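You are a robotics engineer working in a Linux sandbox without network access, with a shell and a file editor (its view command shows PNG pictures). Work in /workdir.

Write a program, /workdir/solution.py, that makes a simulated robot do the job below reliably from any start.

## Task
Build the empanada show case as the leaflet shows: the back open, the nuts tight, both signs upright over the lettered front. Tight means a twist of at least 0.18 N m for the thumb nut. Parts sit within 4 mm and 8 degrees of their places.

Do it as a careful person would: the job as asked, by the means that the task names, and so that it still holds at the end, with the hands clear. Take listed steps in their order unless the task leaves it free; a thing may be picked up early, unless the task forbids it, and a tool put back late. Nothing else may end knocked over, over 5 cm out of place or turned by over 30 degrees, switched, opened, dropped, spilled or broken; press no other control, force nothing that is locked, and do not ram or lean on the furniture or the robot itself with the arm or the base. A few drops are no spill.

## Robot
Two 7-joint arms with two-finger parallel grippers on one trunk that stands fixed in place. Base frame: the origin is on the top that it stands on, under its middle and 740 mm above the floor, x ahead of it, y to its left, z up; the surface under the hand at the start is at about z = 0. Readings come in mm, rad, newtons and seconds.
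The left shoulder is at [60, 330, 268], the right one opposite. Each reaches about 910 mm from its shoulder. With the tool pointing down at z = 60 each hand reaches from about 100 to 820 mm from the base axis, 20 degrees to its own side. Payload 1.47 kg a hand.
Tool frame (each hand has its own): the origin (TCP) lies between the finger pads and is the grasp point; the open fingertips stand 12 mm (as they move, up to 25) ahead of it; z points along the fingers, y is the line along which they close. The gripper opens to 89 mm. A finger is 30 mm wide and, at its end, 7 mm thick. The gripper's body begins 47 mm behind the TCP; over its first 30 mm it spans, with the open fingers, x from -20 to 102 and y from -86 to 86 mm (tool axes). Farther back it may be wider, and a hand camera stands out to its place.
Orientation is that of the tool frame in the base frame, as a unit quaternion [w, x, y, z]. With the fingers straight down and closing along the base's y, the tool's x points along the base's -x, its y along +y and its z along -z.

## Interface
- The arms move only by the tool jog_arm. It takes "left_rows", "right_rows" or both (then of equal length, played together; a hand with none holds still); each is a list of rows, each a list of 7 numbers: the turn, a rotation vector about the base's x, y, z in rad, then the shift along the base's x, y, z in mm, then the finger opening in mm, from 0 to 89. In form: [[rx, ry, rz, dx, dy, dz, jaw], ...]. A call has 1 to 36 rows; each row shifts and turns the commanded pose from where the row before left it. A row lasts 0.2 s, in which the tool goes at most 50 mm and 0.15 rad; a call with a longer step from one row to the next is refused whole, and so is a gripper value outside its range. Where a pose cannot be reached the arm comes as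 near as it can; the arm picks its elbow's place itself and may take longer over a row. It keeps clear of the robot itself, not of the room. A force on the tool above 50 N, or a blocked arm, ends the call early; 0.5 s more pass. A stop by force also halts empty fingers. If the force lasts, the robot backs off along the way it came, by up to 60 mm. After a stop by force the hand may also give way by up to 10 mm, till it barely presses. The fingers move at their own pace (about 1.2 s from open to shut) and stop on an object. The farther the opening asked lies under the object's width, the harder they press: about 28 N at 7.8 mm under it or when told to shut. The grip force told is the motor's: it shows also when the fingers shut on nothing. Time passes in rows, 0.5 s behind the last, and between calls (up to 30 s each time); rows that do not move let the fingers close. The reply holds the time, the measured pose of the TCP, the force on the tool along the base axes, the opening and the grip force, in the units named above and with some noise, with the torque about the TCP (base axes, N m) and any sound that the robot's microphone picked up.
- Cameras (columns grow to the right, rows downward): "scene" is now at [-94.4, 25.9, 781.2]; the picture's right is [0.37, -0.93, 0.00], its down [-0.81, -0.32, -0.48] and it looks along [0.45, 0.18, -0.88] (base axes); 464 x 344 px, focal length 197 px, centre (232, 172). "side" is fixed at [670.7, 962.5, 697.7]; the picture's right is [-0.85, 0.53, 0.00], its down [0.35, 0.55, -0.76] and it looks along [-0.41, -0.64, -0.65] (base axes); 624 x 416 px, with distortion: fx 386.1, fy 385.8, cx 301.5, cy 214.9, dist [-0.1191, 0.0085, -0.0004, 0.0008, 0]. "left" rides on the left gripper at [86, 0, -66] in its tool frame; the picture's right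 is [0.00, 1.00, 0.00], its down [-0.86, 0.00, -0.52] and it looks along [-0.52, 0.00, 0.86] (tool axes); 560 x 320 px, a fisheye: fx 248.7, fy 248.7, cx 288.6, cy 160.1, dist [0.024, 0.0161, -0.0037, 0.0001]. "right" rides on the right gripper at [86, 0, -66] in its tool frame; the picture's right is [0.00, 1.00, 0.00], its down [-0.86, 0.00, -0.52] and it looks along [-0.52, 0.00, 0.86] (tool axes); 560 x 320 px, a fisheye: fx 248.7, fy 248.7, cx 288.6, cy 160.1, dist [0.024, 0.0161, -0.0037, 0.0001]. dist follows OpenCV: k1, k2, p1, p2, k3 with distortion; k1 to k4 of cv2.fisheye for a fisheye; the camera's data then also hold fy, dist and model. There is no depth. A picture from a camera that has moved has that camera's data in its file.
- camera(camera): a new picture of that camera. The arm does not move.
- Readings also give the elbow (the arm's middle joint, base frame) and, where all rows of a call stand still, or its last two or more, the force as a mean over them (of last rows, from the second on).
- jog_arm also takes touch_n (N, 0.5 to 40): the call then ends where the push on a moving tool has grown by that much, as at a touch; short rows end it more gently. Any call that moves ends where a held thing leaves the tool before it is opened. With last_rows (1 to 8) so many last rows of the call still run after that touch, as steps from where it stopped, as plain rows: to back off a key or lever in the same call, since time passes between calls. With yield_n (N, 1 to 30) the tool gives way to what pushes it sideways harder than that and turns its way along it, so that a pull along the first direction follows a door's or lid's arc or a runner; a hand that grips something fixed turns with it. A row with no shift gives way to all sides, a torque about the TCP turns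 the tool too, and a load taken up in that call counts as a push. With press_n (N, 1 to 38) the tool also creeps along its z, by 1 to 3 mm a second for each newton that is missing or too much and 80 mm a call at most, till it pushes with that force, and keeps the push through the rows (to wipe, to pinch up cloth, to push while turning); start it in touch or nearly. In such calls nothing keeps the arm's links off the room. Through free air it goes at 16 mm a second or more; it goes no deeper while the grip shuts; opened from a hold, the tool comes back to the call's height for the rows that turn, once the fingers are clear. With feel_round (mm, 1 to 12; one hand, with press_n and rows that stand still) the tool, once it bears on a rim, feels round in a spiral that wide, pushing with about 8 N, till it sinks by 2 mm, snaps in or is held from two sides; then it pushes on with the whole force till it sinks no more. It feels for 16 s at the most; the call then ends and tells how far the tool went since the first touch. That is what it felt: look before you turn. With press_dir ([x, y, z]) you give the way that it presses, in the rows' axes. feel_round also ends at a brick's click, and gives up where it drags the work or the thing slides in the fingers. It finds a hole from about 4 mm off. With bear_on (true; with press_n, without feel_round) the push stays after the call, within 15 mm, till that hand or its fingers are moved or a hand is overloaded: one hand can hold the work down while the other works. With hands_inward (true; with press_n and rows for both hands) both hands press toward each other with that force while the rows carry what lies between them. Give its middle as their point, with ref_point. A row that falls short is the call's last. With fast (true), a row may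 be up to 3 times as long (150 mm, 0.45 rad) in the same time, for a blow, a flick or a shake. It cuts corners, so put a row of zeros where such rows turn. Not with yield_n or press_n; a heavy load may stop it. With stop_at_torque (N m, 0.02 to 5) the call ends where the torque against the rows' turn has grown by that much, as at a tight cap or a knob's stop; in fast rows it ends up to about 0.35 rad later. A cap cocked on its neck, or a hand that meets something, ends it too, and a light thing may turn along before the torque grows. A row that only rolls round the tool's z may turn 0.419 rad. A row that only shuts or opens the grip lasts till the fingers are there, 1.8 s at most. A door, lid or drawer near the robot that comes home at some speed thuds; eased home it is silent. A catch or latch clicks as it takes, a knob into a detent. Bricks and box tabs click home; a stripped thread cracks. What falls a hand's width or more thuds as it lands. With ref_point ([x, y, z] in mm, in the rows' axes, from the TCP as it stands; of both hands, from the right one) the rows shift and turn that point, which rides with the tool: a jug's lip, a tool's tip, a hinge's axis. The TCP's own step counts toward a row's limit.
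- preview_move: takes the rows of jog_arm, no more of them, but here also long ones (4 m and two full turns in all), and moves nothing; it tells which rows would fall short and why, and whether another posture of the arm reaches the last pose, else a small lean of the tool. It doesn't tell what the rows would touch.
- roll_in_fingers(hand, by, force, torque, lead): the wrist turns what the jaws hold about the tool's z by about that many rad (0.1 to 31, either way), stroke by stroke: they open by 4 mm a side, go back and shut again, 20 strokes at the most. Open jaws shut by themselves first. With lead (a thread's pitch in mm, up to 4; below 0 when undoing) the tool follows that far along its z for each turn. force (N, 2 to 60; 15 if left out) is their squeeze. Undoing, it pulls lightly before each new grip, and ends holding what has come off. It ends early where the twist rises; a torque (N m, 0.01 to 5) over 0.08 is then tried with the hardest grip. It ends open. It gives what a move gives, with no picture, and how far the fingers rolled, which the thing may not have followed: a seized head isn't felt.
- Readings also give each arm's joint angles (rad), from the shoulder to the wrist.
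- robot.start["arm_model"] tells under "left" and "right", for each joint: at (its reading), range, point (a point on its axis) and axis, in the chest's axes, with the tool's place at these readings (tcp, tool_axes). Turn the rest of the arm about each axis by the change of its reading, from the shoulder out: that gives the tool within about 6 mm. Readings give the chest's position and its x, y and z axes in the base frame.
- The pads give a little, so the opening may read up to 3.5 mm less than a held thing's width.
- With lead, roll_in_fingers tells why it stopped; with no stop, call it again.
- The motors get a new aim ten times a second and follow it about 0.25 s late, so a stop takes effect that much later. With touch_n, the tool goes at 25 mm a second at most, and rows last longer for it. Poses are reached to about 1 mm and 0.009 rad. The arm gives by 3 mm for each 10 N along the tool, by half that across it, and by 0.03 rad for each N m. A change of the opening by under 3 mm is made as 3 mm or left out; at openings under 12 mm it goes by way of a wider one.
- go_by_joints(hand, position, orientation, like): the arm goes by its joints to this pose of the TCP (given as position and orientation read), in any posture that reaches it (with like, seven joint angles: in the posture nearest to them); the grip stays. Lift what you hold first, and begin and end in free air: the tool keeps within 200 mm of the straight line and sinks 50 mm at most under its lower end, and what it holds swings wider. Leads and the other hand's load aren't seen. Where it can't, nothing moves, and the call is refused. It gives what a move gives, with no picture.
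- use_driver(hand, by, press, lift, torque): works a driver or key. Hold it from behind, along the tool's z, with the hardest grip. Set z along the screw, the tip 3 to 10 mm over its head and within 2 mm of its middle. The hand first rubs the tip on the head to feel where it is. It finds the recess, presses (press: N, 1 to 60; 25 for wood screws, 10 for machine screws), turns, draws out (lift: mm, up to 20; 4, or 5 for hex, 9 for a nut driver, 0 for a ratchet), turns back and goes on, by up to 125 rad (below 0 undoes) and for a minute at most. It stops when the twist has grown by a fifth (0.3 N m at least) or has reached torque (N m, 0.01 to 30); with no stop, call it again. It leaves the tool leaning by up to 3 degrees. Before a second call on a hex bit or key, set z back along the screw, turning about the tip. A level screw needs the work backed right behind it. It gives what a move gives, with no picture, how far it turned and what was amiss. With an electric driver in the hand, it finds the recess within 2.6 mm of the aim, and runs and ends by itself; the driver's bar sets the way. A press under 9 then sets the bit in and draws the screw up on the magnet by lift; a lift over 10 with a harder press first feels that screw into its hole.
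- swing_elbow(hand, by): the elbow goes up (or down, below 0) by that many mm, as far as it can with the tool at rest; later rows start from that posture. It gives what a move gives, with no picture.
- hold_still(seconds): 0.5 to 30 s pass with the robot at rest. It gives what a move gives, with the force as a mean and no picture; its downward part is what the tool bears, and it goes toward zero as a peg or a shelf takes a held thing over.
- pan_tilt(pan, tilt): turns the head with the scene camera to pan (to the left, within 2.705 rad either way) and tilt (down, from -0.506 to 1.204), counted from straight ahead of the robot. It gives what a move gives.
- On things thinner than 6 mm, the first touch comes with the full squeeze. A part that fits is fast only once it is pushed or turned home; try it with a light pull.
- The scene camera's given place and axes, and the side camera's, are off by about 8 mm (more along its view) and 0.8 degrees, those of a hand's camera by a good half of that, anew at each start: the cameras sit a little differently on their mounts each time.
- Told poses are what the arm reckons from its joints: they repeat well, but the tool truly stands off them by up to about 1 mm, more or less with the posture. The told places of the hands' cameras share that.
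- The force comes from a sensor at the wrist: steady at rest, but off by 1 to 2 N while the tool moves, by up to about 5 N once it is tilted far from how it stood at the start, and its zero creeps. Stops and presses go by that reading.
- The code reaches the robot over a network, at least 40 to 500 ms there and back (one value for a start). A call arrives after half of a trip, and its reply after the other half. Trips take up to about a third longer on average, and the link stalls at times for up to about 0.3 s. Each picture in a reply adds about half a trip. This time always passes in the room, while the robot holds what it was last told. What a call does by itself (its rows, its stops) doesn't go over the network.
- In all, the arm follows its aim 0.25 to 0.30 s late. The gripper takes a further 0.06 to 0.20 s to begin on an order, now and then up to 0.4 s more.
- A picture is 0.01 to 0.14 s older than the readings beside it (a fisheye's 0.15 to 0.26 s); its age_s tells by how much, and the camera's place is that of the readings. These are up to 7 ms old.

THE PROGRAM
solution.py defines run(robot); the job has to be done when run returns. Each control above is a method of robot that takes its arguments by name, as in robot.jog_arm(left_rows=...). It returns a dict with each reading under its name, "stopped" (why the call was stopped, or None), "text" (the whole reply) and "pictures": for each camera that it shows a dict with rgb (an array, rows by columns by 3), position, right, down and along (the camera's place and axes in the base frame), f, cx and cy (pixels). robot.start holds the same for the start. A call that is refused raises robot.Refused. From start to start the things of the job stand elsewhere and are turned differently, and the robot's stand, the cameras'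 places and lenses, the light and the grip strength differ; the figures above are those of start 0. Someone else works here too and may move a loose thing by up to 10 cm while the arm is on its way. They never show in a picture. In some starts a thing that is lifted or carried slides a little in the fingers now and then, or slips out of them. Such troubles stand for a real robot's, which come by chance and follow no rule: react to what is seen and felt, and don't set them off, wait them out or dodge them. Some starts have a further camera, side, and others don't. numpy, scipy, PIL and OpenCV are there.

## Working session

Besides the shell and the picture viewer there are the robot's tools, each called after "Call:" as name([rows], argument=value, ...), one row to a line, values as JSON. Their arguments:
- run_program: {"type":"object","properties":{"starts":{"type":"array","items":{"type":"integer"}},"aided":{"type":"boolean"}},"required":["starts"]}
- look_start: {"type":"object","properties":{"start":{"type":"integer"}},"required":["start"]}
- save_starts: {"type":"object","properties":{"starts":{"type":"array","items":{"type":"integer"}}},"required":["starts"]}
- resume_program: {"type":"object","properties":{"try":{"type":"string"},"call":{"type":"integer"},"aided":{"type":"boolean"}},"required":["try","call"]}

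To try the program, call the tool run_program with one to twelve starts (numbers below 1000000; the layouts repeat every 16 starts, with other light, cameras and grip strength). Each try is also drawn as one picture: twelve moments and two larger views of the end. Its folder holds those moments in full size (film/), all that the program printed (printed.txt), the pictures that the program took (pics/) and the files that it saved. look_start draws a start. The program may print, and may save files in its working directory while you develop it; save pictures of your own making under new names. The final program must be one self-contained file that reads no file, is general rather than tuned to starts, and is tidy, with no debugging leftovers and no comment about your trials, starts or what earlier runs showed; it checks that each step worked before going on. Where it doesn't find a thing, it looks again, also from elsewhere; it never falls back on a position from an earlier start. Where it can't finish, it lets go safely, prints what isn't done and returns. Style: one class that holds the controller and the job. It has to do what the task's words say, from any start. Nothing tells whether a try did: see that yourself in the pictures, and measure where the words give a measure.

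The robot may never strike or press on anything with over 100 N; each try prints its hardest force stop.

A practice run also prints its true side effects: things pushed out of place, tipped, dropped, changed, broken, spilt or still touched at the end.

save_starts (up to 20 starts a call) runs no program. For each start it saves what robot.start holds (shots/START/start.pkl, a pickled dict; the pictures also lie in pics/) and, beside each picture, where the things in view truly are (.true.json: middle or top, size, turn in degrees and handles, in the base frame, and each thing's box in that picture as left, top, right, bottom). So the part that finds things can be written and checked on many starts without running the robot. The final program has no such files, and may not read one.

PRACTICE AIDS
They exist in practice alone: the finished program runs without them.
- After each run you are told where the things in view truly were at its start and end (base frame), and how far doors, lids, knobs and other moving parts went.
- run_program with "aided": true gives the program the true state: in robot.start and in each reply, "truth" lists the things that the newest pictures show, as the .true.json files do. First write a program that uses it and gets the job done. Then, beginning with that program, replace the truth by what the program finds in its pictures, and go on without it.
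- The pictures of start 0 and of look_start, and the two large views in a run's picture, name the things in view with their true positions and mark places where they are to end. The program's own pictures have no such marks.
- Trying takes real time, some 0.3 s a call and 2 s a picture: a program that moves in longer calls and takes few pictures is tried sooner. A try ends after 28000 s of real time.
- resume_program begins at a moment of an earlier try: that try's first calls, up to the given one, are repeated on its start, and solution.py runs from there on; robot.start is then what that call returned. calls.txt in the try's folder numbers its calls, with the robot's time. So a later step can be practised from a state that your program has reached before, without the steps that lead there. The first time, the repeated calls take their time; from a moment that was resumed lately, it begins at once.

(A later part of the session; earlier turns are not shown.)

```bash
cd /workdir && ls && ls bak runs && wc -l src/* && cat mk.sh && cat src/a_head.py
```

```text
__pycache__
bak
cal.pkl
cal0.pkl
cal0.py
cal1.py
cam.py
data.py
eng.py
ex1.py
ex2.py
geo.py
lg
lg.sh
lib.py
mk.sh
mont.py
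o0
o1
off.py
ph.py
pics
runs
shots
show.py
solution.py
spots.pkl
src
start0
t.py
t2.py
v
x1.py
x2.py
x3.py
x4.py
x5.py
bak:
017
019
src_015

runs:
002_start0
003_start0
004_start0
005_start0
006_start0
007_start0
008_start0
009_start0
010_start0
011_start0
012_start1
012_start2
012_start3
012_start4
013_start16
013_start21
013_start22
013_start23
013_start24
013_start25
013_start26
013_start27
013_start28
013_start29
013_start30
013_start31
014_start0
014_start1
014_start2
014_start3
015_start1
015_start11
015_start2
015_start4
015_start5
015_start6
016_start33
016_start34
016_start36
016_start37
016_start38
016_start43
017_start34
017_start43
018_start48
018_start49
018_start50
018_start51
018_start55
018_start56
018_start57
018_start58
018_start60
018_start61
018_start62
018_start63
019_start0
020_start0
021_start0
022_start0
023_start0
024_start0
025_start0
026_start0
027_start0
028_start43
028_start48
028_start50
028_start51
028_start55
028_start63
029_start21
029_start25
029_start29
029_start3
029_start36
029_start38
029_start48
029_start50
029_start55
029_start56
029_start58
029_start63
  276 src/a_head.py
  217 src/b_move.py
  203 src/b_see.py
  473 src/c_job.py
  121 src/dev.py
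 1290 total
#!/bin/bash
# mk.sh [final | python expression for ONLY] [experiment file]
cd /workdir; cat src/a_head.py src/b_move.py src/b_see.py src/c_*.py > solution.py
if [ "$1" != final ]; then cat src/dev.py >> solution.py; echo "ONLY = ${1:-None}" >> solution.py; [ -n "$2" ] && cat $2 >> solution.py; fi
python3 -m py_compile solution.py && wc -l solution.py
"""Builds the empanada show case.

Things are found in the pictures of a hand camera: roughly by colour and shape on
a plan of the table, then exactly by fitting their edges. Lengths are in mm and
angles in degrees. Poses are 4 x 4 matrices in the robot's base frame. A thing's
own frame lies in the middle of its underside, with x along its length; the case
has its lettered front towards its -y.
"""
import itertools
from contextlib import suppress
from types import SimpleNamespace

import cv2
import numpy as np
from numpy.linalg import inv, norm
from scipy.optimize import least_squares
from scipy.spatial.transform import Rotation

# Half length, half width and height.
SIZE = {
    'base': (120, 80, 27), 'roof': (120, 80, 8), 'tray': (75, 42.5, 20),
    'tea light': (19, 19, 16), 'nut': (13, 13, 13), 'post': (12, 12, 120),
    'long pane': (94.5, 2, 118), 'short pane': (54.5, 2, 118),
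    'black sign': (28, 3, 44), 'yellow sign': (28, 3, 44),
    'post rack': (113.5, 20, 8), 'pane rack': (109, 56, 8), 'sign rack': (39, 39.5, 8),
}
ROUND = ('tea light', 'nut')
PANES = ('long pane', 'short pane')
SIGNS = ('black sign', 'yellow sign')
RACKS = {
    'pane rack': [('long pane', 0, 45), ('short pane', 45, 0), ('short pane', -45, -45)],
    'post rack': [('post', x, 0) for x in (-90, -30, 30, 90)],
    'sign rack': [('yellow sign', 0, 24), ('black sign', 0, -24)],
}
RODS = [(102, -62), (102, 62), (-102, 62), (-102, -62)]
RINGS = (-28, 28)
HOLDERS = {'black sign': (-42, -52), 'yellow sign': (42, -52)}
HANDLE = 4  # how far the roof's handle lies behind its middle
DECK, LEDGE, EAVES, ROOF_TOP, HOLDER_TOP, ROD_TOP = 27, 53, 147, 155, 166, 167  # heights of the case
PITCH = 1.0  # of the rods' thread
TIGHT = 0.27  # N m

# Height of the TCP over the thing's underside, its width there, and the opening to come with.
GRASP = {
    'tea light': (31, 38, 58), 'tray': (16.5, 85, 89), 'post': (105, 24, 42),
    'long pane': (105, 4, 24), 'short pane': (105, 4, 24), 'roof': (37, 20, 46),
    'nut': (28.5, 26, 46), 'black sign': (46, 6, 24), 'yellow sign': (46, 6, 24),
}
SEARCH = (0, 1.2, -1.2, 2.4, -2.4, 0.6, -0.6, 3.6, -3.6)  # sideways offsets at which a slot is tried
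CRUISE = 315  # height at which the TCP crosses the table
SURVEY = [(400, 560, 180), (300, 400, 90), (400, 300, 180), (300, 200, -90),
          (220, -20, -90), (300, -170, 180), (380, 0, 180)]  # x, y and yaw of the hand

# Colour contrasts that mark an edge; ANY takes every change of colour.
RED, WARM, YELLOW, DARK, BLACK, ANY = (1, -.5, -.5), (1, 0, -1), (.3, .7, -1), (-.5, -.5, 0), (-1.3, 0, .8), (0, 0, 0)

DOWN = np.diag([-1.0, 1.0, -1.0, 1.0])  # the tool with its fingers straight down
TABLE = ((0, -360), (640, 720))  # the area in which things are sought
BENCH = ((210, -180), (360, 560))  # the area in which things may be set down


class Trouble(Exception):
    """A step did not go as planned."""


class OutOfReach(Trouble):
    """The arm could not follow."""


class Thing(SimpleNamespace):
    """A part or a rack: its kind, its pose, and the other things, if any, that show where it is."""

    def __init__(self, kind, where, marks=None):
        super().__init__(kind=kind, where=where, marks=marks)


def pose(x=0, y=0, z=0, roll=0, pitch=0, yaw=0):
    """A shift and a turn, the latter given as a rotation vector."""
    matrix = np.eye(4)
    matrix[:3, :3] = cv2.Rodrigues(np.radians([float(roll), pitch, yaw]))[0]
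    matrix[:3, 3] = x, y, z
    return matrix


def at(frame, points):
    return np.asarray(points, float) @ frame[:3, :3].T + frame[:3, 3]


def heading(frame):
    return np.degrees(np.arctan2(frame[1, 0], frame[0, 0]))


def slant(frame):
    """How far a frame's z is from the upright, up or down."""
    return np.degrees(np.arccos(min(1, abs(frame[2, 2]))))


def apart(a, b):
    """Distance of two poses in plan."""
    return norm(a[:2, 3] - b[:2, 3])


def difference(a, b):
    """The shift and the rotation vector that lead from pose a to pose b."""
    return np.r_[b[:3, 3] - a[:3, 3], Rotation.from_matrix(b[:3, :3] @ a[:3, :3].T).as_rotvec(degrees=True)]


def between(a, b, share):
    change = share * difference(a, b)
    result = pose(0, 0, 0, *change[3:]) @ a
    result[:3, 3] = a[:3, 3] + change[:3]
    return result


def turns(kind):
    """The turns about the upright after which a thing has the same outline."""
    return range(0, 360, 15 if kind in ROUND else 90 if kind in ('post', 'sign rack') else 180)


def ramp(value, zero, one):
    return np.clip((value - zero) / (one - zero), 0, 1)


def fingertip(opening):
    """How far the fingertips stand ahead of the TCP."""
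    return np.interp(opening, (0, 26, 38, 60, 89), (24.7, 25.2, 24.2, 21.0, 12.2))


def block(low, high, step):
    """Points that fill a box."""
    axes = [np.linspace(a, b, int(np.ceil((b - a) / step)) + 1) for a, b in zip(low, high)]
    return np.stack(np.meshgrid(*axes), -1).reshape(-1, len(axes))


def hand_points(opening):
    """Points that fill the hand and its camera, in the tool's frame."""
    gap, tip = opening / 2, fingertip(opening)
    finger = np.vstack([block((-15, gap, tip - 14), (15, gap + 8, tip), 6),
                        block((-15, gap, tip - 40), (15, gap + 16, tip - 14), 8),
                        block((-15, gap, -47), (15, gap + 44, tip - 42), 8)])
    boxes = [((-22, -42 - gap, -77), (22, 42 + gap, -47)), ((-42, -58, -250), (42, 58, -77)),
             ((70, -17, -100), (115, 17, -47)), ((-57, -20, -135), (100, 20, -77))]
    return np.vstack([finger, finger * [1, -1, 1], *(block(low, high, 10) for low, high in boxes)])


def bulk(kind):
    """Upright boxes that hold a thing: rows of x, y, half length, half width and height."""
    boxes = [(0, 0, *SIZE[kind])]
    if kind == 'base':
        boxes += [(x, y, 3, 3, ROD_TOP) for x, y in RODS] + [(x, 0, 12, 48, LEDGE + 9) for x in (-70, 70)]
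    if kind == 'roof':
        boxes += [(0, HANDLE, 28, 10, 34)] + [(x, y, 32, 7, 19) for x, y in HOLDERS.values()]
    return boxes


def moved(frame, edges):
    return np.c_[at(frame, edges[:, :3]), edges[:, 3:6] @ frame[:3, :3].T, edges[:, 6:]]


# An edge is a row of point, direction and contrast, with the thing on its left.

def line(a, b, count, contrast=ANY):
    a, b = np.array(a, float), np.array(b, float)
    share = (np.arange(count)[:, None] + 0.5) / count
    return np.hstack([a + share * (b - a), np.tile([*(b - a) / norm(b - a), *contrast], (count, 1))])


def circle(x, y, z, radius, count, contrast=ANY):
    angle = np.linspace(0, 2 * np.pi, count, endpoint=False)
    c, s, o = np.cos(angle), np.sin(angle), np.zeros(count)
    return np.c_[x + radius * c, y + radius * s, z + o, -s, c, o, np.tile(contrast, (count, 1))]


def rounded(edges, radius, eye):
    """The outline, seen from the eye, of edges that are rounded by a radius."""
    outward = np.cross(edges[:, 3:6], eye - edges[:, :3])
    return np.c_[edges[:, :3] + radius * outward / norm(outward, axis=1)[:, None], edges[:, 3:]]


def tube(axis, radius, eye):
    return rounded(np.vstack([axis, axis * [1, 1, 1, -1, -1, -1, 1, 1, 1]]), radius, eye)


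def rim(half_x, half_y, top, inset, step, contrast=ANY, foot=None, eye=None, x=0, y=0):
    """The sides of a rectangle; with a foot, those that face the eye are taken down there."""
    sides = []
    for normal, out, half in (((1, 0), half_x, half_y), ((0, 1), half_y, half_x),
                              ((-1, 0), half_x, half_y), ((0, -1), half_y, half_x)):
        middle = np.array([x + out * normal[0], y + out * normal[1], top], float)
        if foot is not None and (eye - middle)[:2] @ normal > 0:
            middle[2] = foot
        along = np.array([-normal[1], normal[0], 0]) * max(half - inset, 0.5)
        sides.append(line(middle - along, middle + along, max(2, int(2 * norm(along) / step)), contrast))
    return np.vstack(sides)


def flanks(half_x, half_y, low, high, count, eye, contrast=ANY):
    """The two upright edges that bound a box as seen from the eye."""
    corners = np.array(list(itertools.product((-half_x, half_x), (-half_y, half_y))))
    sight = (corners - eye[:2]) @ [1, 1j]
    bearing = np.angle(sight / -(eye[0] + 1j * eye[1]))
    left, right = corners[bearing.argmax()], corners[bearing.argmin()]
    return np.vstack([line((*left, high), (*left, low), count, contrast),
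                      line((*right, low), (*right, high), count, contrast)])


def outline(kind, eye):
    """The edges of a thing that show from an eye, both in the thing's frame."""
    if kind == 'ring':
        return tube(circle(0, 0, 3, 21.9, 20, YELLOW), 2.2, eye)
    if kind == 'rod':
        return tube(line((0, 0, 60), (0, 0, 150), 14), 2.8, eye)
    if kind == 'rod tip':
        return np.vstack([tube(line((0, 0, 155), (0, 0, 165), 5), 2.8, eye), circle(0, 0, ROD_TOP, 2.5, 8)])
    half_x, half_y, height = SIZE[kind]
    if kind == 'base':
        bound = rim(half_x - 2.8, half_y - 2.8, height - 2.8, 28, 4, RED, 3.8, eye)
        facing = bound[bound[:, 2] < 10, :]
        brow = np.c_[facing[:, :2] + 1.8 * facing[:, [4, 3]] * [1, -1], np.full(len(facing), height - 0.7), facing[:, 3:]]
        return np.vstack([rounded(bound, 2.8, eye), brow])
    if kind == 'roof':
        return np.vstack([rounded(rim(half_x - 0.5, half_y - 0.5, height - 0.5, 4, 5, WARM, 0.5, eye), 0.5, eye)]
                         + [rim(28.7, 3.6, HOLDER_TOP - EAVES, 1.5, 3, DARK, x=x, y=y) for x, y in HOLDERS.values()])
    if kind in RACKS:
        return rim(half_x, half_y, height, 4, 4, WARM, 0, eye)
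    if kind == 'tray':
        sides, corners = rim(73.8, 41, height - 0.2, 8, 5, DARK), circle(0, 0, height - 0.2, 6.5, 48, DARK)
        corners[:, :2] += np.sign(corners[:, :2]) * [67.3, 34.5]
        wall_shows = np.cross(sides[:, 3:6], eye - sides[:, :3])[:, 2] > 0.05 * eye[2]
        return np.vstack([sides[wall_shows], corners[np.arange(48) % 12 > 0]])
    if kind in ROUND:
        foot = circle(0, 0, 0, half_x, 40)
        facing = ((eye - foot[:, :3]) * foot[:, :3])[:, :2].sum(1) > 0
        hole = [circle(0, 0, height, 3, 16)] if kind == 'nut' else []
        return np.vstack([circle(0, 0, height, half_x - 0.3, 40), foot[facing][::2], *hole])
    if kind == 'post':
        quarter = np.vstack([line((11.7, -11, height), (11.7, -4, height), 4),
                             line((11.7, 4, height), (11.7, 11, height), 4),
                             line((11, -3.2, height), (8, -3.2, height), 2),
                             line((8, 3.2, height), (11, 3.2, height), 2),
                             line((6.8, -2.5, height), (6.8, 2.5, height), 2),
                             line((3.7, 2.8, height), (3.7, -2.8, height), 3)])
        return np.vstack([moved(pose(yaw=turn), quarter) for turn in turns(kind)]
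                         + [flanks(11.8, 11.8, 4, height - 4, 16, eye)])
    if kind in PANES:
        x = half_x - 13.6
        return tube(np.vstack([line((-x, 0, 30), (-x, 0, 98), 16, RED), line((x, 0, 30), (x, 0, 98), 16, RED),
                               line((6 - x, 0, 109.5), (x - 6, 0, 109.5), 24, RED)]), 2.2, eye)
    contrast = YELLOW if kind == 'yellow sign' else BLACK
    top = rim(half_x - 0.3, half_y - 0.3, height, 1, 2.5, contrast)
    far = np.cross(top[:, 3:6], eye - top[:, :3])[:, 2] > 0
    return np.vstack([top[far], flanks(half_x - 0.2, half_y - 0.2, 14, height - 2, 12, eye, contrast)])


def stencil(kind):
    """How a thing looks from above: rows of (tint, height, weight, points in plan)."""
    half_x, half_y, height = SIZE[kind]
    margin = 8 if kind in ROUND else 14
    points = block((-half_x - margin, -half_y - margin), (half_x + margin, half_y + margin), margin / 10)
    if kind in ROUND:
        beyond = norm(points, axis=1) - half_x
    else:
        beyond = (abs(points) - [half_x, half_y]).max(1)
    inside, around = points[beyond < -1], points[(beyond > 3) & (beyond < margin)]
    if kind == 'tea light':
        return [('ring', height, 0.8, points[abs(beyond) < 1]), ('cream', height, 0.4, inside),
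                ('cream', height, -0.4, around), ('warm', height, -1, inside), ('dark', height, -0.5, inside)]
    if kind == 'nut':
        return [('ring', height, 0.5, points[abs(beyond) < 1]), ('yellow', height, 0.6, inside),
                ('warm', height, -0.8, around)]
    tint = {'base': 'red', 'tray': 'dark'}.get(kind, 'wood')
    rows = [(tint, height, 1, inside), (tint, height, -1, around)]
    if kind == 'roof':
        front = block((-74, -59), (74, -45), 1)
        rows += [('yellow', 19, 0.3, front), ('yellow', 19, -0.3, -front)]
    return rows
```

```bash
cd /workdir && cat src/b_move.py
```

```text
class Builder:
    """Does the job with the left hand; the right one stays out of the way."""

    def __init__(self, robot):
        self.robot = robot
        self.reading = dict(robot.start)
        self.mount = np.eye(4)  # the camera's true place, seen from the told one
        self.white = None  # the camera's colour cast
        self.case = None  # pose of the base
        self.loose, self.built = [], []  # things on the table, and on the case in its frame
        self.held = self.hold = None  # the thing in the hand, and its pose in the tool's frame
        self.tried = []  # poses of the tool that the present step has used
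        self.use('left')

    # ---------------------------------------------------------------- moving

    def use(self, hand):
        self.hand, self.model = hand, self.robot.start['arm_model'][hand]
        self.shoulder = np.add(self.robot.start['chest position'], self.model['point'][0])
        self.aim, self.jaw = self.tool(), min(self.read('width'), 89)

    def call(self, control, **arguments):
        reply = getattr(self.robot, control)(**arguments)
        self.reading.update(reply)
        return reply

    def read(self, name):
        return self.reading[f'{self.hand}_{name}']

    def tool(self):
        """The measured pose of the tool."""
        tool = pose(*self.read('position'))
        tool[:3, :3] = Rotation.from_quat(np.roll(self.read('orientation'), -1)).as_matrix()
        return tool

    def rows(self, path, jaws):
        changes = [difference(a, b) for a, b in zip([self.aim, *path], path)]
        return [np.r_[np.radians(c[3:]), c[:3], jaw].tolist() for c, jaw in zip(changes, jaws)]

    def follow(self, path, jaws=None, **options):
        """Leads the tool through a path of one pose a row; tells whether nothing stopped it."""
        jaws = jaws or [self.jaw] * len(path)
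        for first in range(0, len(path), 36):
            start, part = self.aim, path[first:first + 36]
            reply = self.call('jog_arm', **{f'{self.hand}_rows': self.rows(part, jaws[first:])}, **options)
            self.aim, self.jaw = part[-1], jaws[first + len(part) - 1]
            short = 'out of reach' in reply['text']
            if "on the row's line" in reply['text']:
                passed = [between(a, b, k / 20) for a, b in zip([start, *part], part) for k in range(21)]
                self.aim = min(passed, key=lambda where: norm(difference(where, self.tool())))
            elif reply['stopped'] or short or 'press_n' in options:
                self.aim = self.tool()
            if self.held and not self.gripping(self.held.kind):
                raise Trouble(f'the {self.held.kind} left the fingers')
            if short:
                raise OutOfReach('the arm could not reach')
            if reply['stopped']:
                return False
        return True

    def straight(self, target, step):
        change = difference(self.aim, target)
        count = int(max(norm(change[:3]) / step, norm(change[3:]) / min(step, 8))) + 1
        return [between(self.aim, target, (k + 1) / count) for k in range(count)]

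    def move(self, target, step=40):
        """Moves straight through free air."""
        for _ in range(2):
            if not self.follow(self.straight(target, step)):
                raise Trouble('the hand met something')
            miss = difference(target, self.tool())
            if norm(miss[:3]) < 2 and norm(miss[3:]) < 1:
                return
            self.aim = self.tool()  # a press has left the commanded pose elsewhere

    def touch(self, target, force=3, step=3):
        """Moves slowly and straight; tells whether the tool touched something on its way."""
        return not self.follow(self.straight(target, step), touch_n=force)

    def feel(self, radius):
        """Feels round for the way in, pressing down."""
        self.follow([self.aim] * 3, press_n=8, feel_round=radius)

    def grip(self, opening):
        self.follow([self.aim], [float(np.clip(opening, 0, 89))])

    def gripping(self, kind):
        return -2.5 < self.read('width') - GRASP[kind][1] < 2

    @staticmethod
    def backed(tool):
        """The tool drawn back along its fingers to cruising height."""
        return tool @ pose(z=min(0, (CRUISE - tool[2, 3]) / tool[2, 2]))

    def polar(self, tool):
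        """A pose as bearing and distance from the shoulder, height, and twist of the wrist."""
        x, y = tool[:2, 3] - self.shoulder[:2]
        bearing, yaw = np.degrees([np.arctan2(y, x), np.arctan2(-tool[0, 1], tool[1, 1])])
        return np.array([bearing, np.hypot(x, y), tool[2, 3], (yaw - bearing) % 360 - 180])

    def upright(self, bearing, distance, height, twist):
        return (pose(*self.shoulder[:2], yaw=bearing) @ pose(distance, 0, height, yaw=twist + 180)) @ DOWN

    def posture(self, target):
        """Joint angles for a pose, with the elbow over the line from shoulder to hand if the wrist allows it."""
        points, axes = np.array(self.model['point']), np.array(self.model['axis'])
        home = pose(*self.model['tcp'])
        home[:3, :3] = np.transpose(self.model['tool_axes'])

        def miss(angles):
            arm = pose(*self.robot.start['chest position'])
            for turn, point, axis in zip(np.degrees(angles - self.model['at']), points, axes):
                arm = arm @ pose(*point, *turn * axis) @ pose(*-point)
            return np.r_[((arm @ home - target) / [1, 1, 1, 300]).ravel(), angles[2] / 30, max(0, abs(angles[6]) - 2.9)]

        bearing, _, _, twist = np.radians(self.polar(target))
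        return least_squares(miss, [bearing * axes[0, 2], 0, 0, 1.8, 0, 1.4, twist * axes[6, 2]]).x

    def rise(self):
        """Draws the hand back to cruising height, if need be towards the middle of the table."""
        for share in (0, 0.2, 0.5):
            if self.aim[2, 3] < CRUISE - 3:
                target = self.backed(self.aim)
                target[:2, 3] += share * (np.mean(TABLE, 0) - target[:2, 3])
                with suppress(OutOfReach):
                    self.move(target)

    def sweep(self, target, shares):
        """Poses on a way round the shoulder to a target, at shares of that way."""
        start, end = self.polar(self.aim), self.polar(target)
        leans = inv(self.upright(*start)) @ self.aim, inv(self.upright(*end)) @ target
        return [self.upright(*start + share * (end - start)) @ between(*leans, share) for share in shares]

    def travel(self, target):
        """Rises, then crosses the table to a high pose: by the joints, or with a load in an even sweep."""
        self.rise()
        if not self.held:
            turn = np.roll(Rotation.from_matrix(target[:3, :3]).as_quat(), 1)
            with suppress(self.robot.Refused):
                stopped = self.call('go_by_joints', hand=self.hand, position=target[:3, 3].tolist(),
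                                    orientation=turn.tolist(), like=self.posture(target).tolist())['stopped']
                self.aim = self.tool() if stopped else target
                if not stopped:
                    return
        coarse = self.sweep(target, np.linspace(0, 1, 11))
        pace = max(max(norm(change[:3]) / 46, norm(change[3:]) / 8) for change in map(difference, coarse, coarse[1:]))
        speeds = np.r_[0.3, 0.7, np.ones(max(0, int(10 * pace))), 0.7, 0.3]
        if not self.follow(self.sweep(target, np.cumsum(speeds) / speeds.sum())):
            raise Trouble('the hand met something')

    # ---------------------------------------------------------------- choosing poses

    def room(self, points, ignore=None):
        """How far some points keep from the things."""
        things = [(thing.kind, thing.where) for thing in self.loose if thing is not ignore]
        things += [(thing.kind, self.case @ thing.where) for thing in self.built] + [('base', self.case)]
        middle, gaps = points.mean(0), [99]
        for kind, where in things:
            if norm(where[:2, 3] - middle[:2]) < 380:
                local = at(inv(where), points)
                gaps += [(abs(local - [x, y, top / 2]) - [half_x, half_y, top / 2]).max(1).min()
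                         for x, y, half_x, half_y, top in bulk(kind)]
        return min(gaps)

    def berth(self, points):
        """About how far some points keep from the robot's shoulders and its mast."""
        x, y, z = self.shoulder
        columns = ((x, y, 50, 0, z + 60), (x + 12, y, 61, 0, 30), (x, -y, 64, 0, z),
                   (x, -y, 125, z - 90, z + 130), (0, 0, 25, 0, 800), (20, 0, 55, 0, 115))
        return min(np.max([norm(points[:, :2] - [x, y], axis=1) - radius, low - points[:, 2], points[:, 2] - high], 0).min()
                   for x, y, radius, low, high in columns)

    def strain(self, tool):
        """How ill a pose suits the arm, in the same coin as millimetres of missing room."""
        flange = at(tool, [0, 0, -247]) - self.shoulder
        outward = np.r_[flange[:2], 0] - tool[:3, 2] * (flange[:2] @ tool[:2, 2])
        reach = norm(flange - 76 * outward / norm(outward))
        twist = abs(self.polar(tool)[3])
        return max(0, 165 - reach) + max(0, reach - 630) * 2 + max(0, twist - 140) + 40 * (twist > 165)

    def ranked(self, tools, opening, ignore=None):
        """The poses that leave the hand room, best first.

        Good ones are easy for the arm, upright, not tried yet, and have the camera away from the leaflet.
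        """
        hand, rated = hand_points(opening), []
        for tool in sorted(tools, key=self.strain)[:160]:
            way = [between(tool, self.backed(tool), share) for share in ((0, 1) if slant(tool) < 3 else (0, .2, .5, 1))]
            room = min(at(tool, [115, 0, -47])[2], *(self.room(at(where, hand), ignore) for where in way[:-1]))
            if room > -1:
                room = min(room, *(self.berth(at(where, hand)) for where in way[:-1]))
                rated.append((max(0, 20 - room) + 4 * max(0, 4 - room) + max(map(self.strain, way))
                              + 30 * sum(norm(difference(tool, other)) < 14 for other in self.tried)
                              + 12 * (slant(tool) > 8) + slant(tool) / 5 + 6 * max(0, tool[0, 0]) * ramp(tool[0, 3], 250, 350)
                              + abs(self.polar(tool)[3] - self.polar(self.aim)[3]) / 120, tool))
        return [tool for _, tool in sorted(rated, key=lambda pair: pair[0])]

    def reachable(self, stops, path=()):
        """Tells whether the tool can follow a path and then go straight to each of some poses."""
        starts = [[self.aim, *path][-1], *stops]
        path = [*path, *(between(a, b, k / 8) for a, b in zip(starts, stops) for k in range(1, 9))]
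        rows = self.rows(path, itertools.repeat(self.jaw))
        return 'every row is in reach' in self.call('preview_move', **{f'{self.hand}_rows': rows})['text']

    def go_over(self, tools, opening, ignore=None, lift=0):
        """Brings the hand high over the best of some poses that it can reach and leave, and returns that pose."""
        for rank, tool in enumerate(self.ranked(tools, opening, ignore)[:60]):
            high = pose(z=CRUISE - tool[2, 3]) @ tool if self.held else self.backed(tool)
            stops = [tool, pose(z=lift) @ tool, self.backed(pose(z=lift) @ tool)]
            with suppress(OutOfReach):
                if rank < 2 or self.reachable(stops, self.sweep(high, np.linspace(0.1, 1, 10))):
                    self.travel(high)
                    if self.reachable(stops):
                        return tool
        raise OutOfReach('the arm could not reach')
```

```bash
cd /workdir && cat src/b_see.py
```

```text
    # ---------------------------------------------------------------- pictures

    def develop(self, picture, tool, opening):
        """Turns a picture into a view: white balanced, with the fingers masked out."""
        axes = Rotation.from_matrix(np.array([picture[k] for k in ('right', 'down', 'along')], float).T)
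        view = SimpleNamespace(told=pose(*picture['position']), tool=tool, lens=picture, tints=None)
        view.told[:3, :3] = axes.as_matrix()
        rgb = picture['rgb'].astype(np.float32)
        rows, columns = np.indices(rgb.shape[:2])
        view.free = (np.hypot(columns - picture['cx'], rows - picture['cy']) < 1.08 * picture['f']).astype(np.uint8)
        view.free[:3] = view.free[-3:] = view.free[:, :3] = view.free[:, -3:] = 0
        tip, gap = fingertip(opening) + 1, opening / 2 - 1
        for side in (1, -1):
            for depths, thickness in (((tip - 16, tip), 10), ((tip - 45, tip - 10), 18), ((-60, tip - 38), 46)):
                self.hide(view, at(tool, block((-17, gap, depths[0]), (17, gap + thickness, depths[1]), 9) * [1, side, 1]))
        if self.white is None:
            pixels = rgb[view.free > 0][::7]
            level = pixels.max(1)
            self.white = np.median(pixels[(level > np.median(level)) & (pixels.min(1) > 0.65 * level)], 0)
        view.rgb = rgb * (160 / self.white).astype(np.float32)
        return view

    def hide(self, view, points):
        hull = cv2.convexHull(np.round(self.project(view, points)).astype(np.int32))
        cv2.fillConvexPoly(view.free, hull, 0)

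    def project(self, view, points):
        camera = view.told @ self.mount
        local = (points - camera[:3, 3]) @ camera[:3, :3]
        radius = np.hypot(local[..., 0], local[..., 1]) + 1e-9
        angle, lens = np.arctan2(radius, local[..., 2]), view.lens
        scale = angle * np.polyval([*lens['dist'][::-1], 1], angle ** 2) / radius
        return local[..., :2] * scale[..., None] * [lens['f'], lens['fy']] + [lens['cx'], lens['cy']]

    @staticmethod
    def sample(image, pixels):
        return cv2.remap(image, pixels.astype(np.float32), None, cv2.INTER_LINEAR)

    @staticmethod
    def tints(view):
        """How much each pixel looks like each of the things' colours, from 0 to 1."""
        if view.tints is None:
            r, g, b = np.log(cv2.GaussianBlur(view.rgb, (0, 0), 0.7) + 10).transpose(2, 0, 1)
            warm, hue, light = ramp(r - b, 0.14, 0.34), r - 2 * g + b, np.exp(g) / 170
            red, yellow = ramp(hue, 0.4, 0.6), ramp(r - b, 0.08, 0.25) * ramp(hue, -0.08, -0.25)
            view.tints = {'warm': warm, 'red': red, 'yellow': yellow, 'wood': warm * (1 - red) * (1 - yellow),
                          'dark': (1 - warm) * ramp(light, 0.75, 0.5), 'cream': ramp(g - b, 0, 0.05), 'ring': g}
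        return view.tints

    # ---------------------------------------------------------------- finding things roughly

    def chart(self, views, names, plan, height):
        """Tints on a level plane, averaged over the views that show each spot."""
        points = np.dstack([plan, np.full(plan.shape[:2], height)])
        totals, weight = dict.fromkeys(names, 0), 0.05
        for view in views:
            pixels, sight = self.project(view, points), view.told[:3, 3] - points
            seen = self.sample(view.free, pixels) * sight[..., 2] ** 2 / (sight ** 2).sum(2)
            weight += seen
            for name in names:
                value = self.sample(self.tints(view)[name], pixels)
                if name == 'ring':  # the edges' strength and doubled direction
                    slope = cv2.Sobel(value, -1, 1, 0) + 1j * cv2.Sobel(value, -1, 0, 1)
                    value = slope ** 2 / (abs(slope) ** 2 + 0.02)
                totals[name] += seen * value
        return {name: total / weight for name, total in totals.items()}

    def spot(self, kind, views, taken, count=1, area=TABLE, floor=0):
        """The best places for a kind of thing in an area, as (score, pose), outside the taken things."""
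        cell = 1.5 if kind in ROUND else 4
        plan = np.dstack(np.meshgrid(*(np.arange(low, high, cell) for low, high in zip(*area))))
        rows, layers = stencil(kind), []
        charts = {height: self.chart(views, {row[0] for row in rows if row[1] == height}, plan, floor + height)
                  for height in {row[1] for row in rows}}
        for tint, height, weight, points in rows:
            chart, points = charts[height][tint], points @ [1, 1j] / cell
            if tint == 'ring':
                doubled = weight * points ** 2 / abs(points) ** 2
                layers += [(chart.real, doubled.real, points), (chart.imag, doubled.imag, points)]
            else:
                layers.append((chart, np.full(len(points), weight), points))
        half = int(max(abs(points).max() for _, _, points in layers)) + 2
        size = 2 * half + 1
        best, best_yaw = np.full(plan.shape[:2], -1.0), np.zeros(plan.shape[:2])
        for yaw in [0] if kind in ROUND else range(0, 360 if kind == 'roof' else 180, 4):
            score = 0
            for chart, weights, points in layers:
                turned = np.round(points * np.exp(1j * np.radians(yaw)) + half * (1 + 1j))
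                kernel = np.bincount((turned.imag * size + turned.real).astype(int), weights, size ** 2) / len(points)
                score += cv2.filter2D(np.float32(chart), -1, kernel.reshape(size, size), borderType=cv2.BORDER_CONSTANT)
            best_yaw[score > best], best = yaw, np.maximum(best, score)
        found = []
        while len(found) < count:
            for other, where in taken:
                local = (plan - where[:2, 3]) @ where[:2, :2]
                best[(abs(local) < np.add(SIZE[other][:2], 0.6 * SIZE[kind][1])).all(2)] = -1
            index = np.unravel_index(best.argmax(), best.shape)
            found.append((best[index], pose(*plan[index], floor, yaw=best_yaw[index])))
            taken = [(kind, found[-1][1])]
        return found

    # ---------------------------------------------------------------- fitting edges

    def probe(self, view, parts, where, reach):
        """The edges of a thing in a view, with the contrast found along each one's normal.

        The thing is given by its kind, or as a list of (kind, pose) of its parts.
        """
        eye = (view.told @ self.mount)[:3, 3]
        edges = np.vstack([moved(place, outline(kind, at(inv(where @ place), eye)))
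                           for kind, place in ([(parts, pose())] if isinstance(parts, str) else parts)])
        points = at(where, edges[:, :3])
        pixels = self.project(view, points)
        along = self.project(view, at(where, edges[:, :3] + 0.3 * edges[:, 3:6])) - pixels
        along /= norm(along, axis=1)[:, None] + 1e-9
        normal = along[:, ::-1] * [1, -1]
        steps = np.arange(-2 * reach - 2, 2 * reach + 3) / 2
        path = pixels[:, None] + steps[:, None] * normal[:, None]
        colour = sum(self.sample(view.rgb, path + k * along[:, None]) for k in (-1, 0, 1)) / 3
        slope = (colour[:, 4:] + colour[:, 3:-1] - colour[:, 1:-3] - colour[:, :-4]) / 3
        contrast = np.where(edges[:, 6:].any(1)[:, None], np.einsum('ijk,ik->ij', slope, edges[:, 6:]),
                            norm(slope, axis=2) / 1.7) * self.sample(view.free, path[:, 2:-2])
        seen = self.sample(view.free, pixels[None])[0] > 0
        return SimpleNamespace(view=view, points=points[seen], pixels=pixels[seen], normal=normal[seen],
                               contrast=contrast[seen], steps=steps[2:-2])

    @staticmethod
    def peaks(probe):
        """For each edge, the offset in pixels to the clearest contrast near it, and whether there is one."""
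        value, steps = probe.contrast, probe.steps
        crest = (value[:, 1:-1] >= value[:, :-2]) & (value[:, 1:-1] >= value[:, 2:])
        index = (value[:, 1:-1] * crest * np.exp(-0.6 * (steps[1:-1] / steps[-1]) ** 2)).argmax(1) + 1
        before, top, after = (value[np.arange(len(value)), index + k] for k in (-1, 0, 1))
        offset = steps[index] + 0.25 * np.clip((before - after) / np.minimum(before - 2 * top + after, -1e-6), -1, 1)
        return offset, (top >= np.maximum(before, after)) & (top > 3)

    def slopes(self, probe, moves):
        """How far each edge shifts along its normal, in pixels, under each of some small moves."""
        return np.array([((self.project(probe.view, at(move, probe.points)) - probe.pixels) * probe.normal).sum(1)
                         for move in moves]).T

    @staticmethod
    def solve(slopes, offsets, stiffness, drift):
        """A least-squares step that gives little weight to stray edges; stiffness holds back the drift."""
        step = np.zeros(slopes.shape[1])
        for spread in (1.5, 0.8, 0.5, 0.5):
            weighted = slopes.T / (1 + ((offsets - slopes @ step) / spread) ** 2)
            step = np.linalg.solve(weighted @ slopes + np.diag(stiffness), weighted @ offsets - stiffness * drift)
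        return step

    def fit(self, parts, guess, views, doubt, frame=None):
        """Refines a pose that may be off by doubt (x, y, z, roll, pitch, yaw in the frame's axes).

        Returns the pose and the share of the visible edges that the pictures bear out.
        """
        frame = guess if frame is None else frame
        free = np.flatnonzero(doubt)
        axes, doubt, change = np.eye(6)[free], np.array(doubt, float)[free], np.zeros(len(free))
        moves = [frame @ pose(*axis / 10) @ inv(frame) for axis in axes]
        for search in (1, 0.25, 0, 0, 0):
            where = frame @ pose(*change @ axes) @ inv(frame) @ guess
            probes = [self.probe(view, parts, where, 40 if search else 2) for view in views]
            if sum(len(probe.points) for probe in probes) < 12:
                return guess, 0.0
            slopes = 10 * np.vstack([self.slopes(probe, moves) for probe in probes])
            if search:
                pixels = search * doubt * np.percentile(abs(slopes), 90, axis=0)
                counts = np.clip(np.ceil(pixels / 0.8), 1, 11).astype(int)
                trials = block(-counts, counts, 1) * search * doubt / counts
                value = np.vstack([probe.contrast for probe in probes]).clip(0)
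                value = cv2.GaussianBlur(value / (value + 10), (21, 1), max(0.5, (pixels / counts).max()))
                cells = np.clip(2 * trials @ slopes.T + 80.5, 0, 160).astype(int)
                score = value[np.arange(len(value)), cells].mean(1)
                change += trials[(score - 0.01 * norm((change + trials) / doubt, axis=1)).argmax()]
            else:
                offsets, found = map(np.concatenate, zip(*map(self.peaks, probes)))
                change += self.solve(slopes[found], offsets[found], 1 / doubt ** 2, change)
        return frame @ pose(*change @ axes) @ inv(frame) @ guess, np.mean(found & (abs(offsets) < 1))

    def align_camera(self, views, base):
        """Finds how the hand's camera sits on its mount from views all round the base; returns the base's pose."""
        small = [pose(*axis / 10) for axis in np.eye(6)]
        drift = np.zeros(9 + 3 * len(views))
        stiffness = np.r_[np.full(9, 0.01), np.full(3 * len(views), 10.0)]
        wobble = drift[9:].reshape(-1, 3)  # the arm stands a little differently in each view
        for reach in (9, 7, 5, 3, 2, 2, 2):
            rows, offsets = [], []
            for k, view in enumerate(views):
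                probe = self.probe(view, self.landmarks(), pose(*wobble[k]) @ base, reach)
                offset, found = self.peaks(probe)
                camera = view.told @ self.mount
                row = np.zeros((len(offset), len(drift)))
                row[:, :6] = self.slopes(probe, [camera @ inv(move) @ inv(camera) for move in small])
                row[:, 6:9] = self.slopes(probe, [base @ small[i] @ inv(base) for i in (0, 1, 5)])
                row[:, 9 + 3 * k:12 + 3 * k] = self.slopes(probe, small[:3])
                rows.append(10 * row[found])
                offsets.append(offset[found])
            step = self.solve(np.vstack(rows), np.concatenate(offsets), stiffness, drift)
            drift += step
            self.mount = self.mount @ pose(*step[:6])
            base = base @ pose(step[6], step[7], yaw=step[8])
        return base
```

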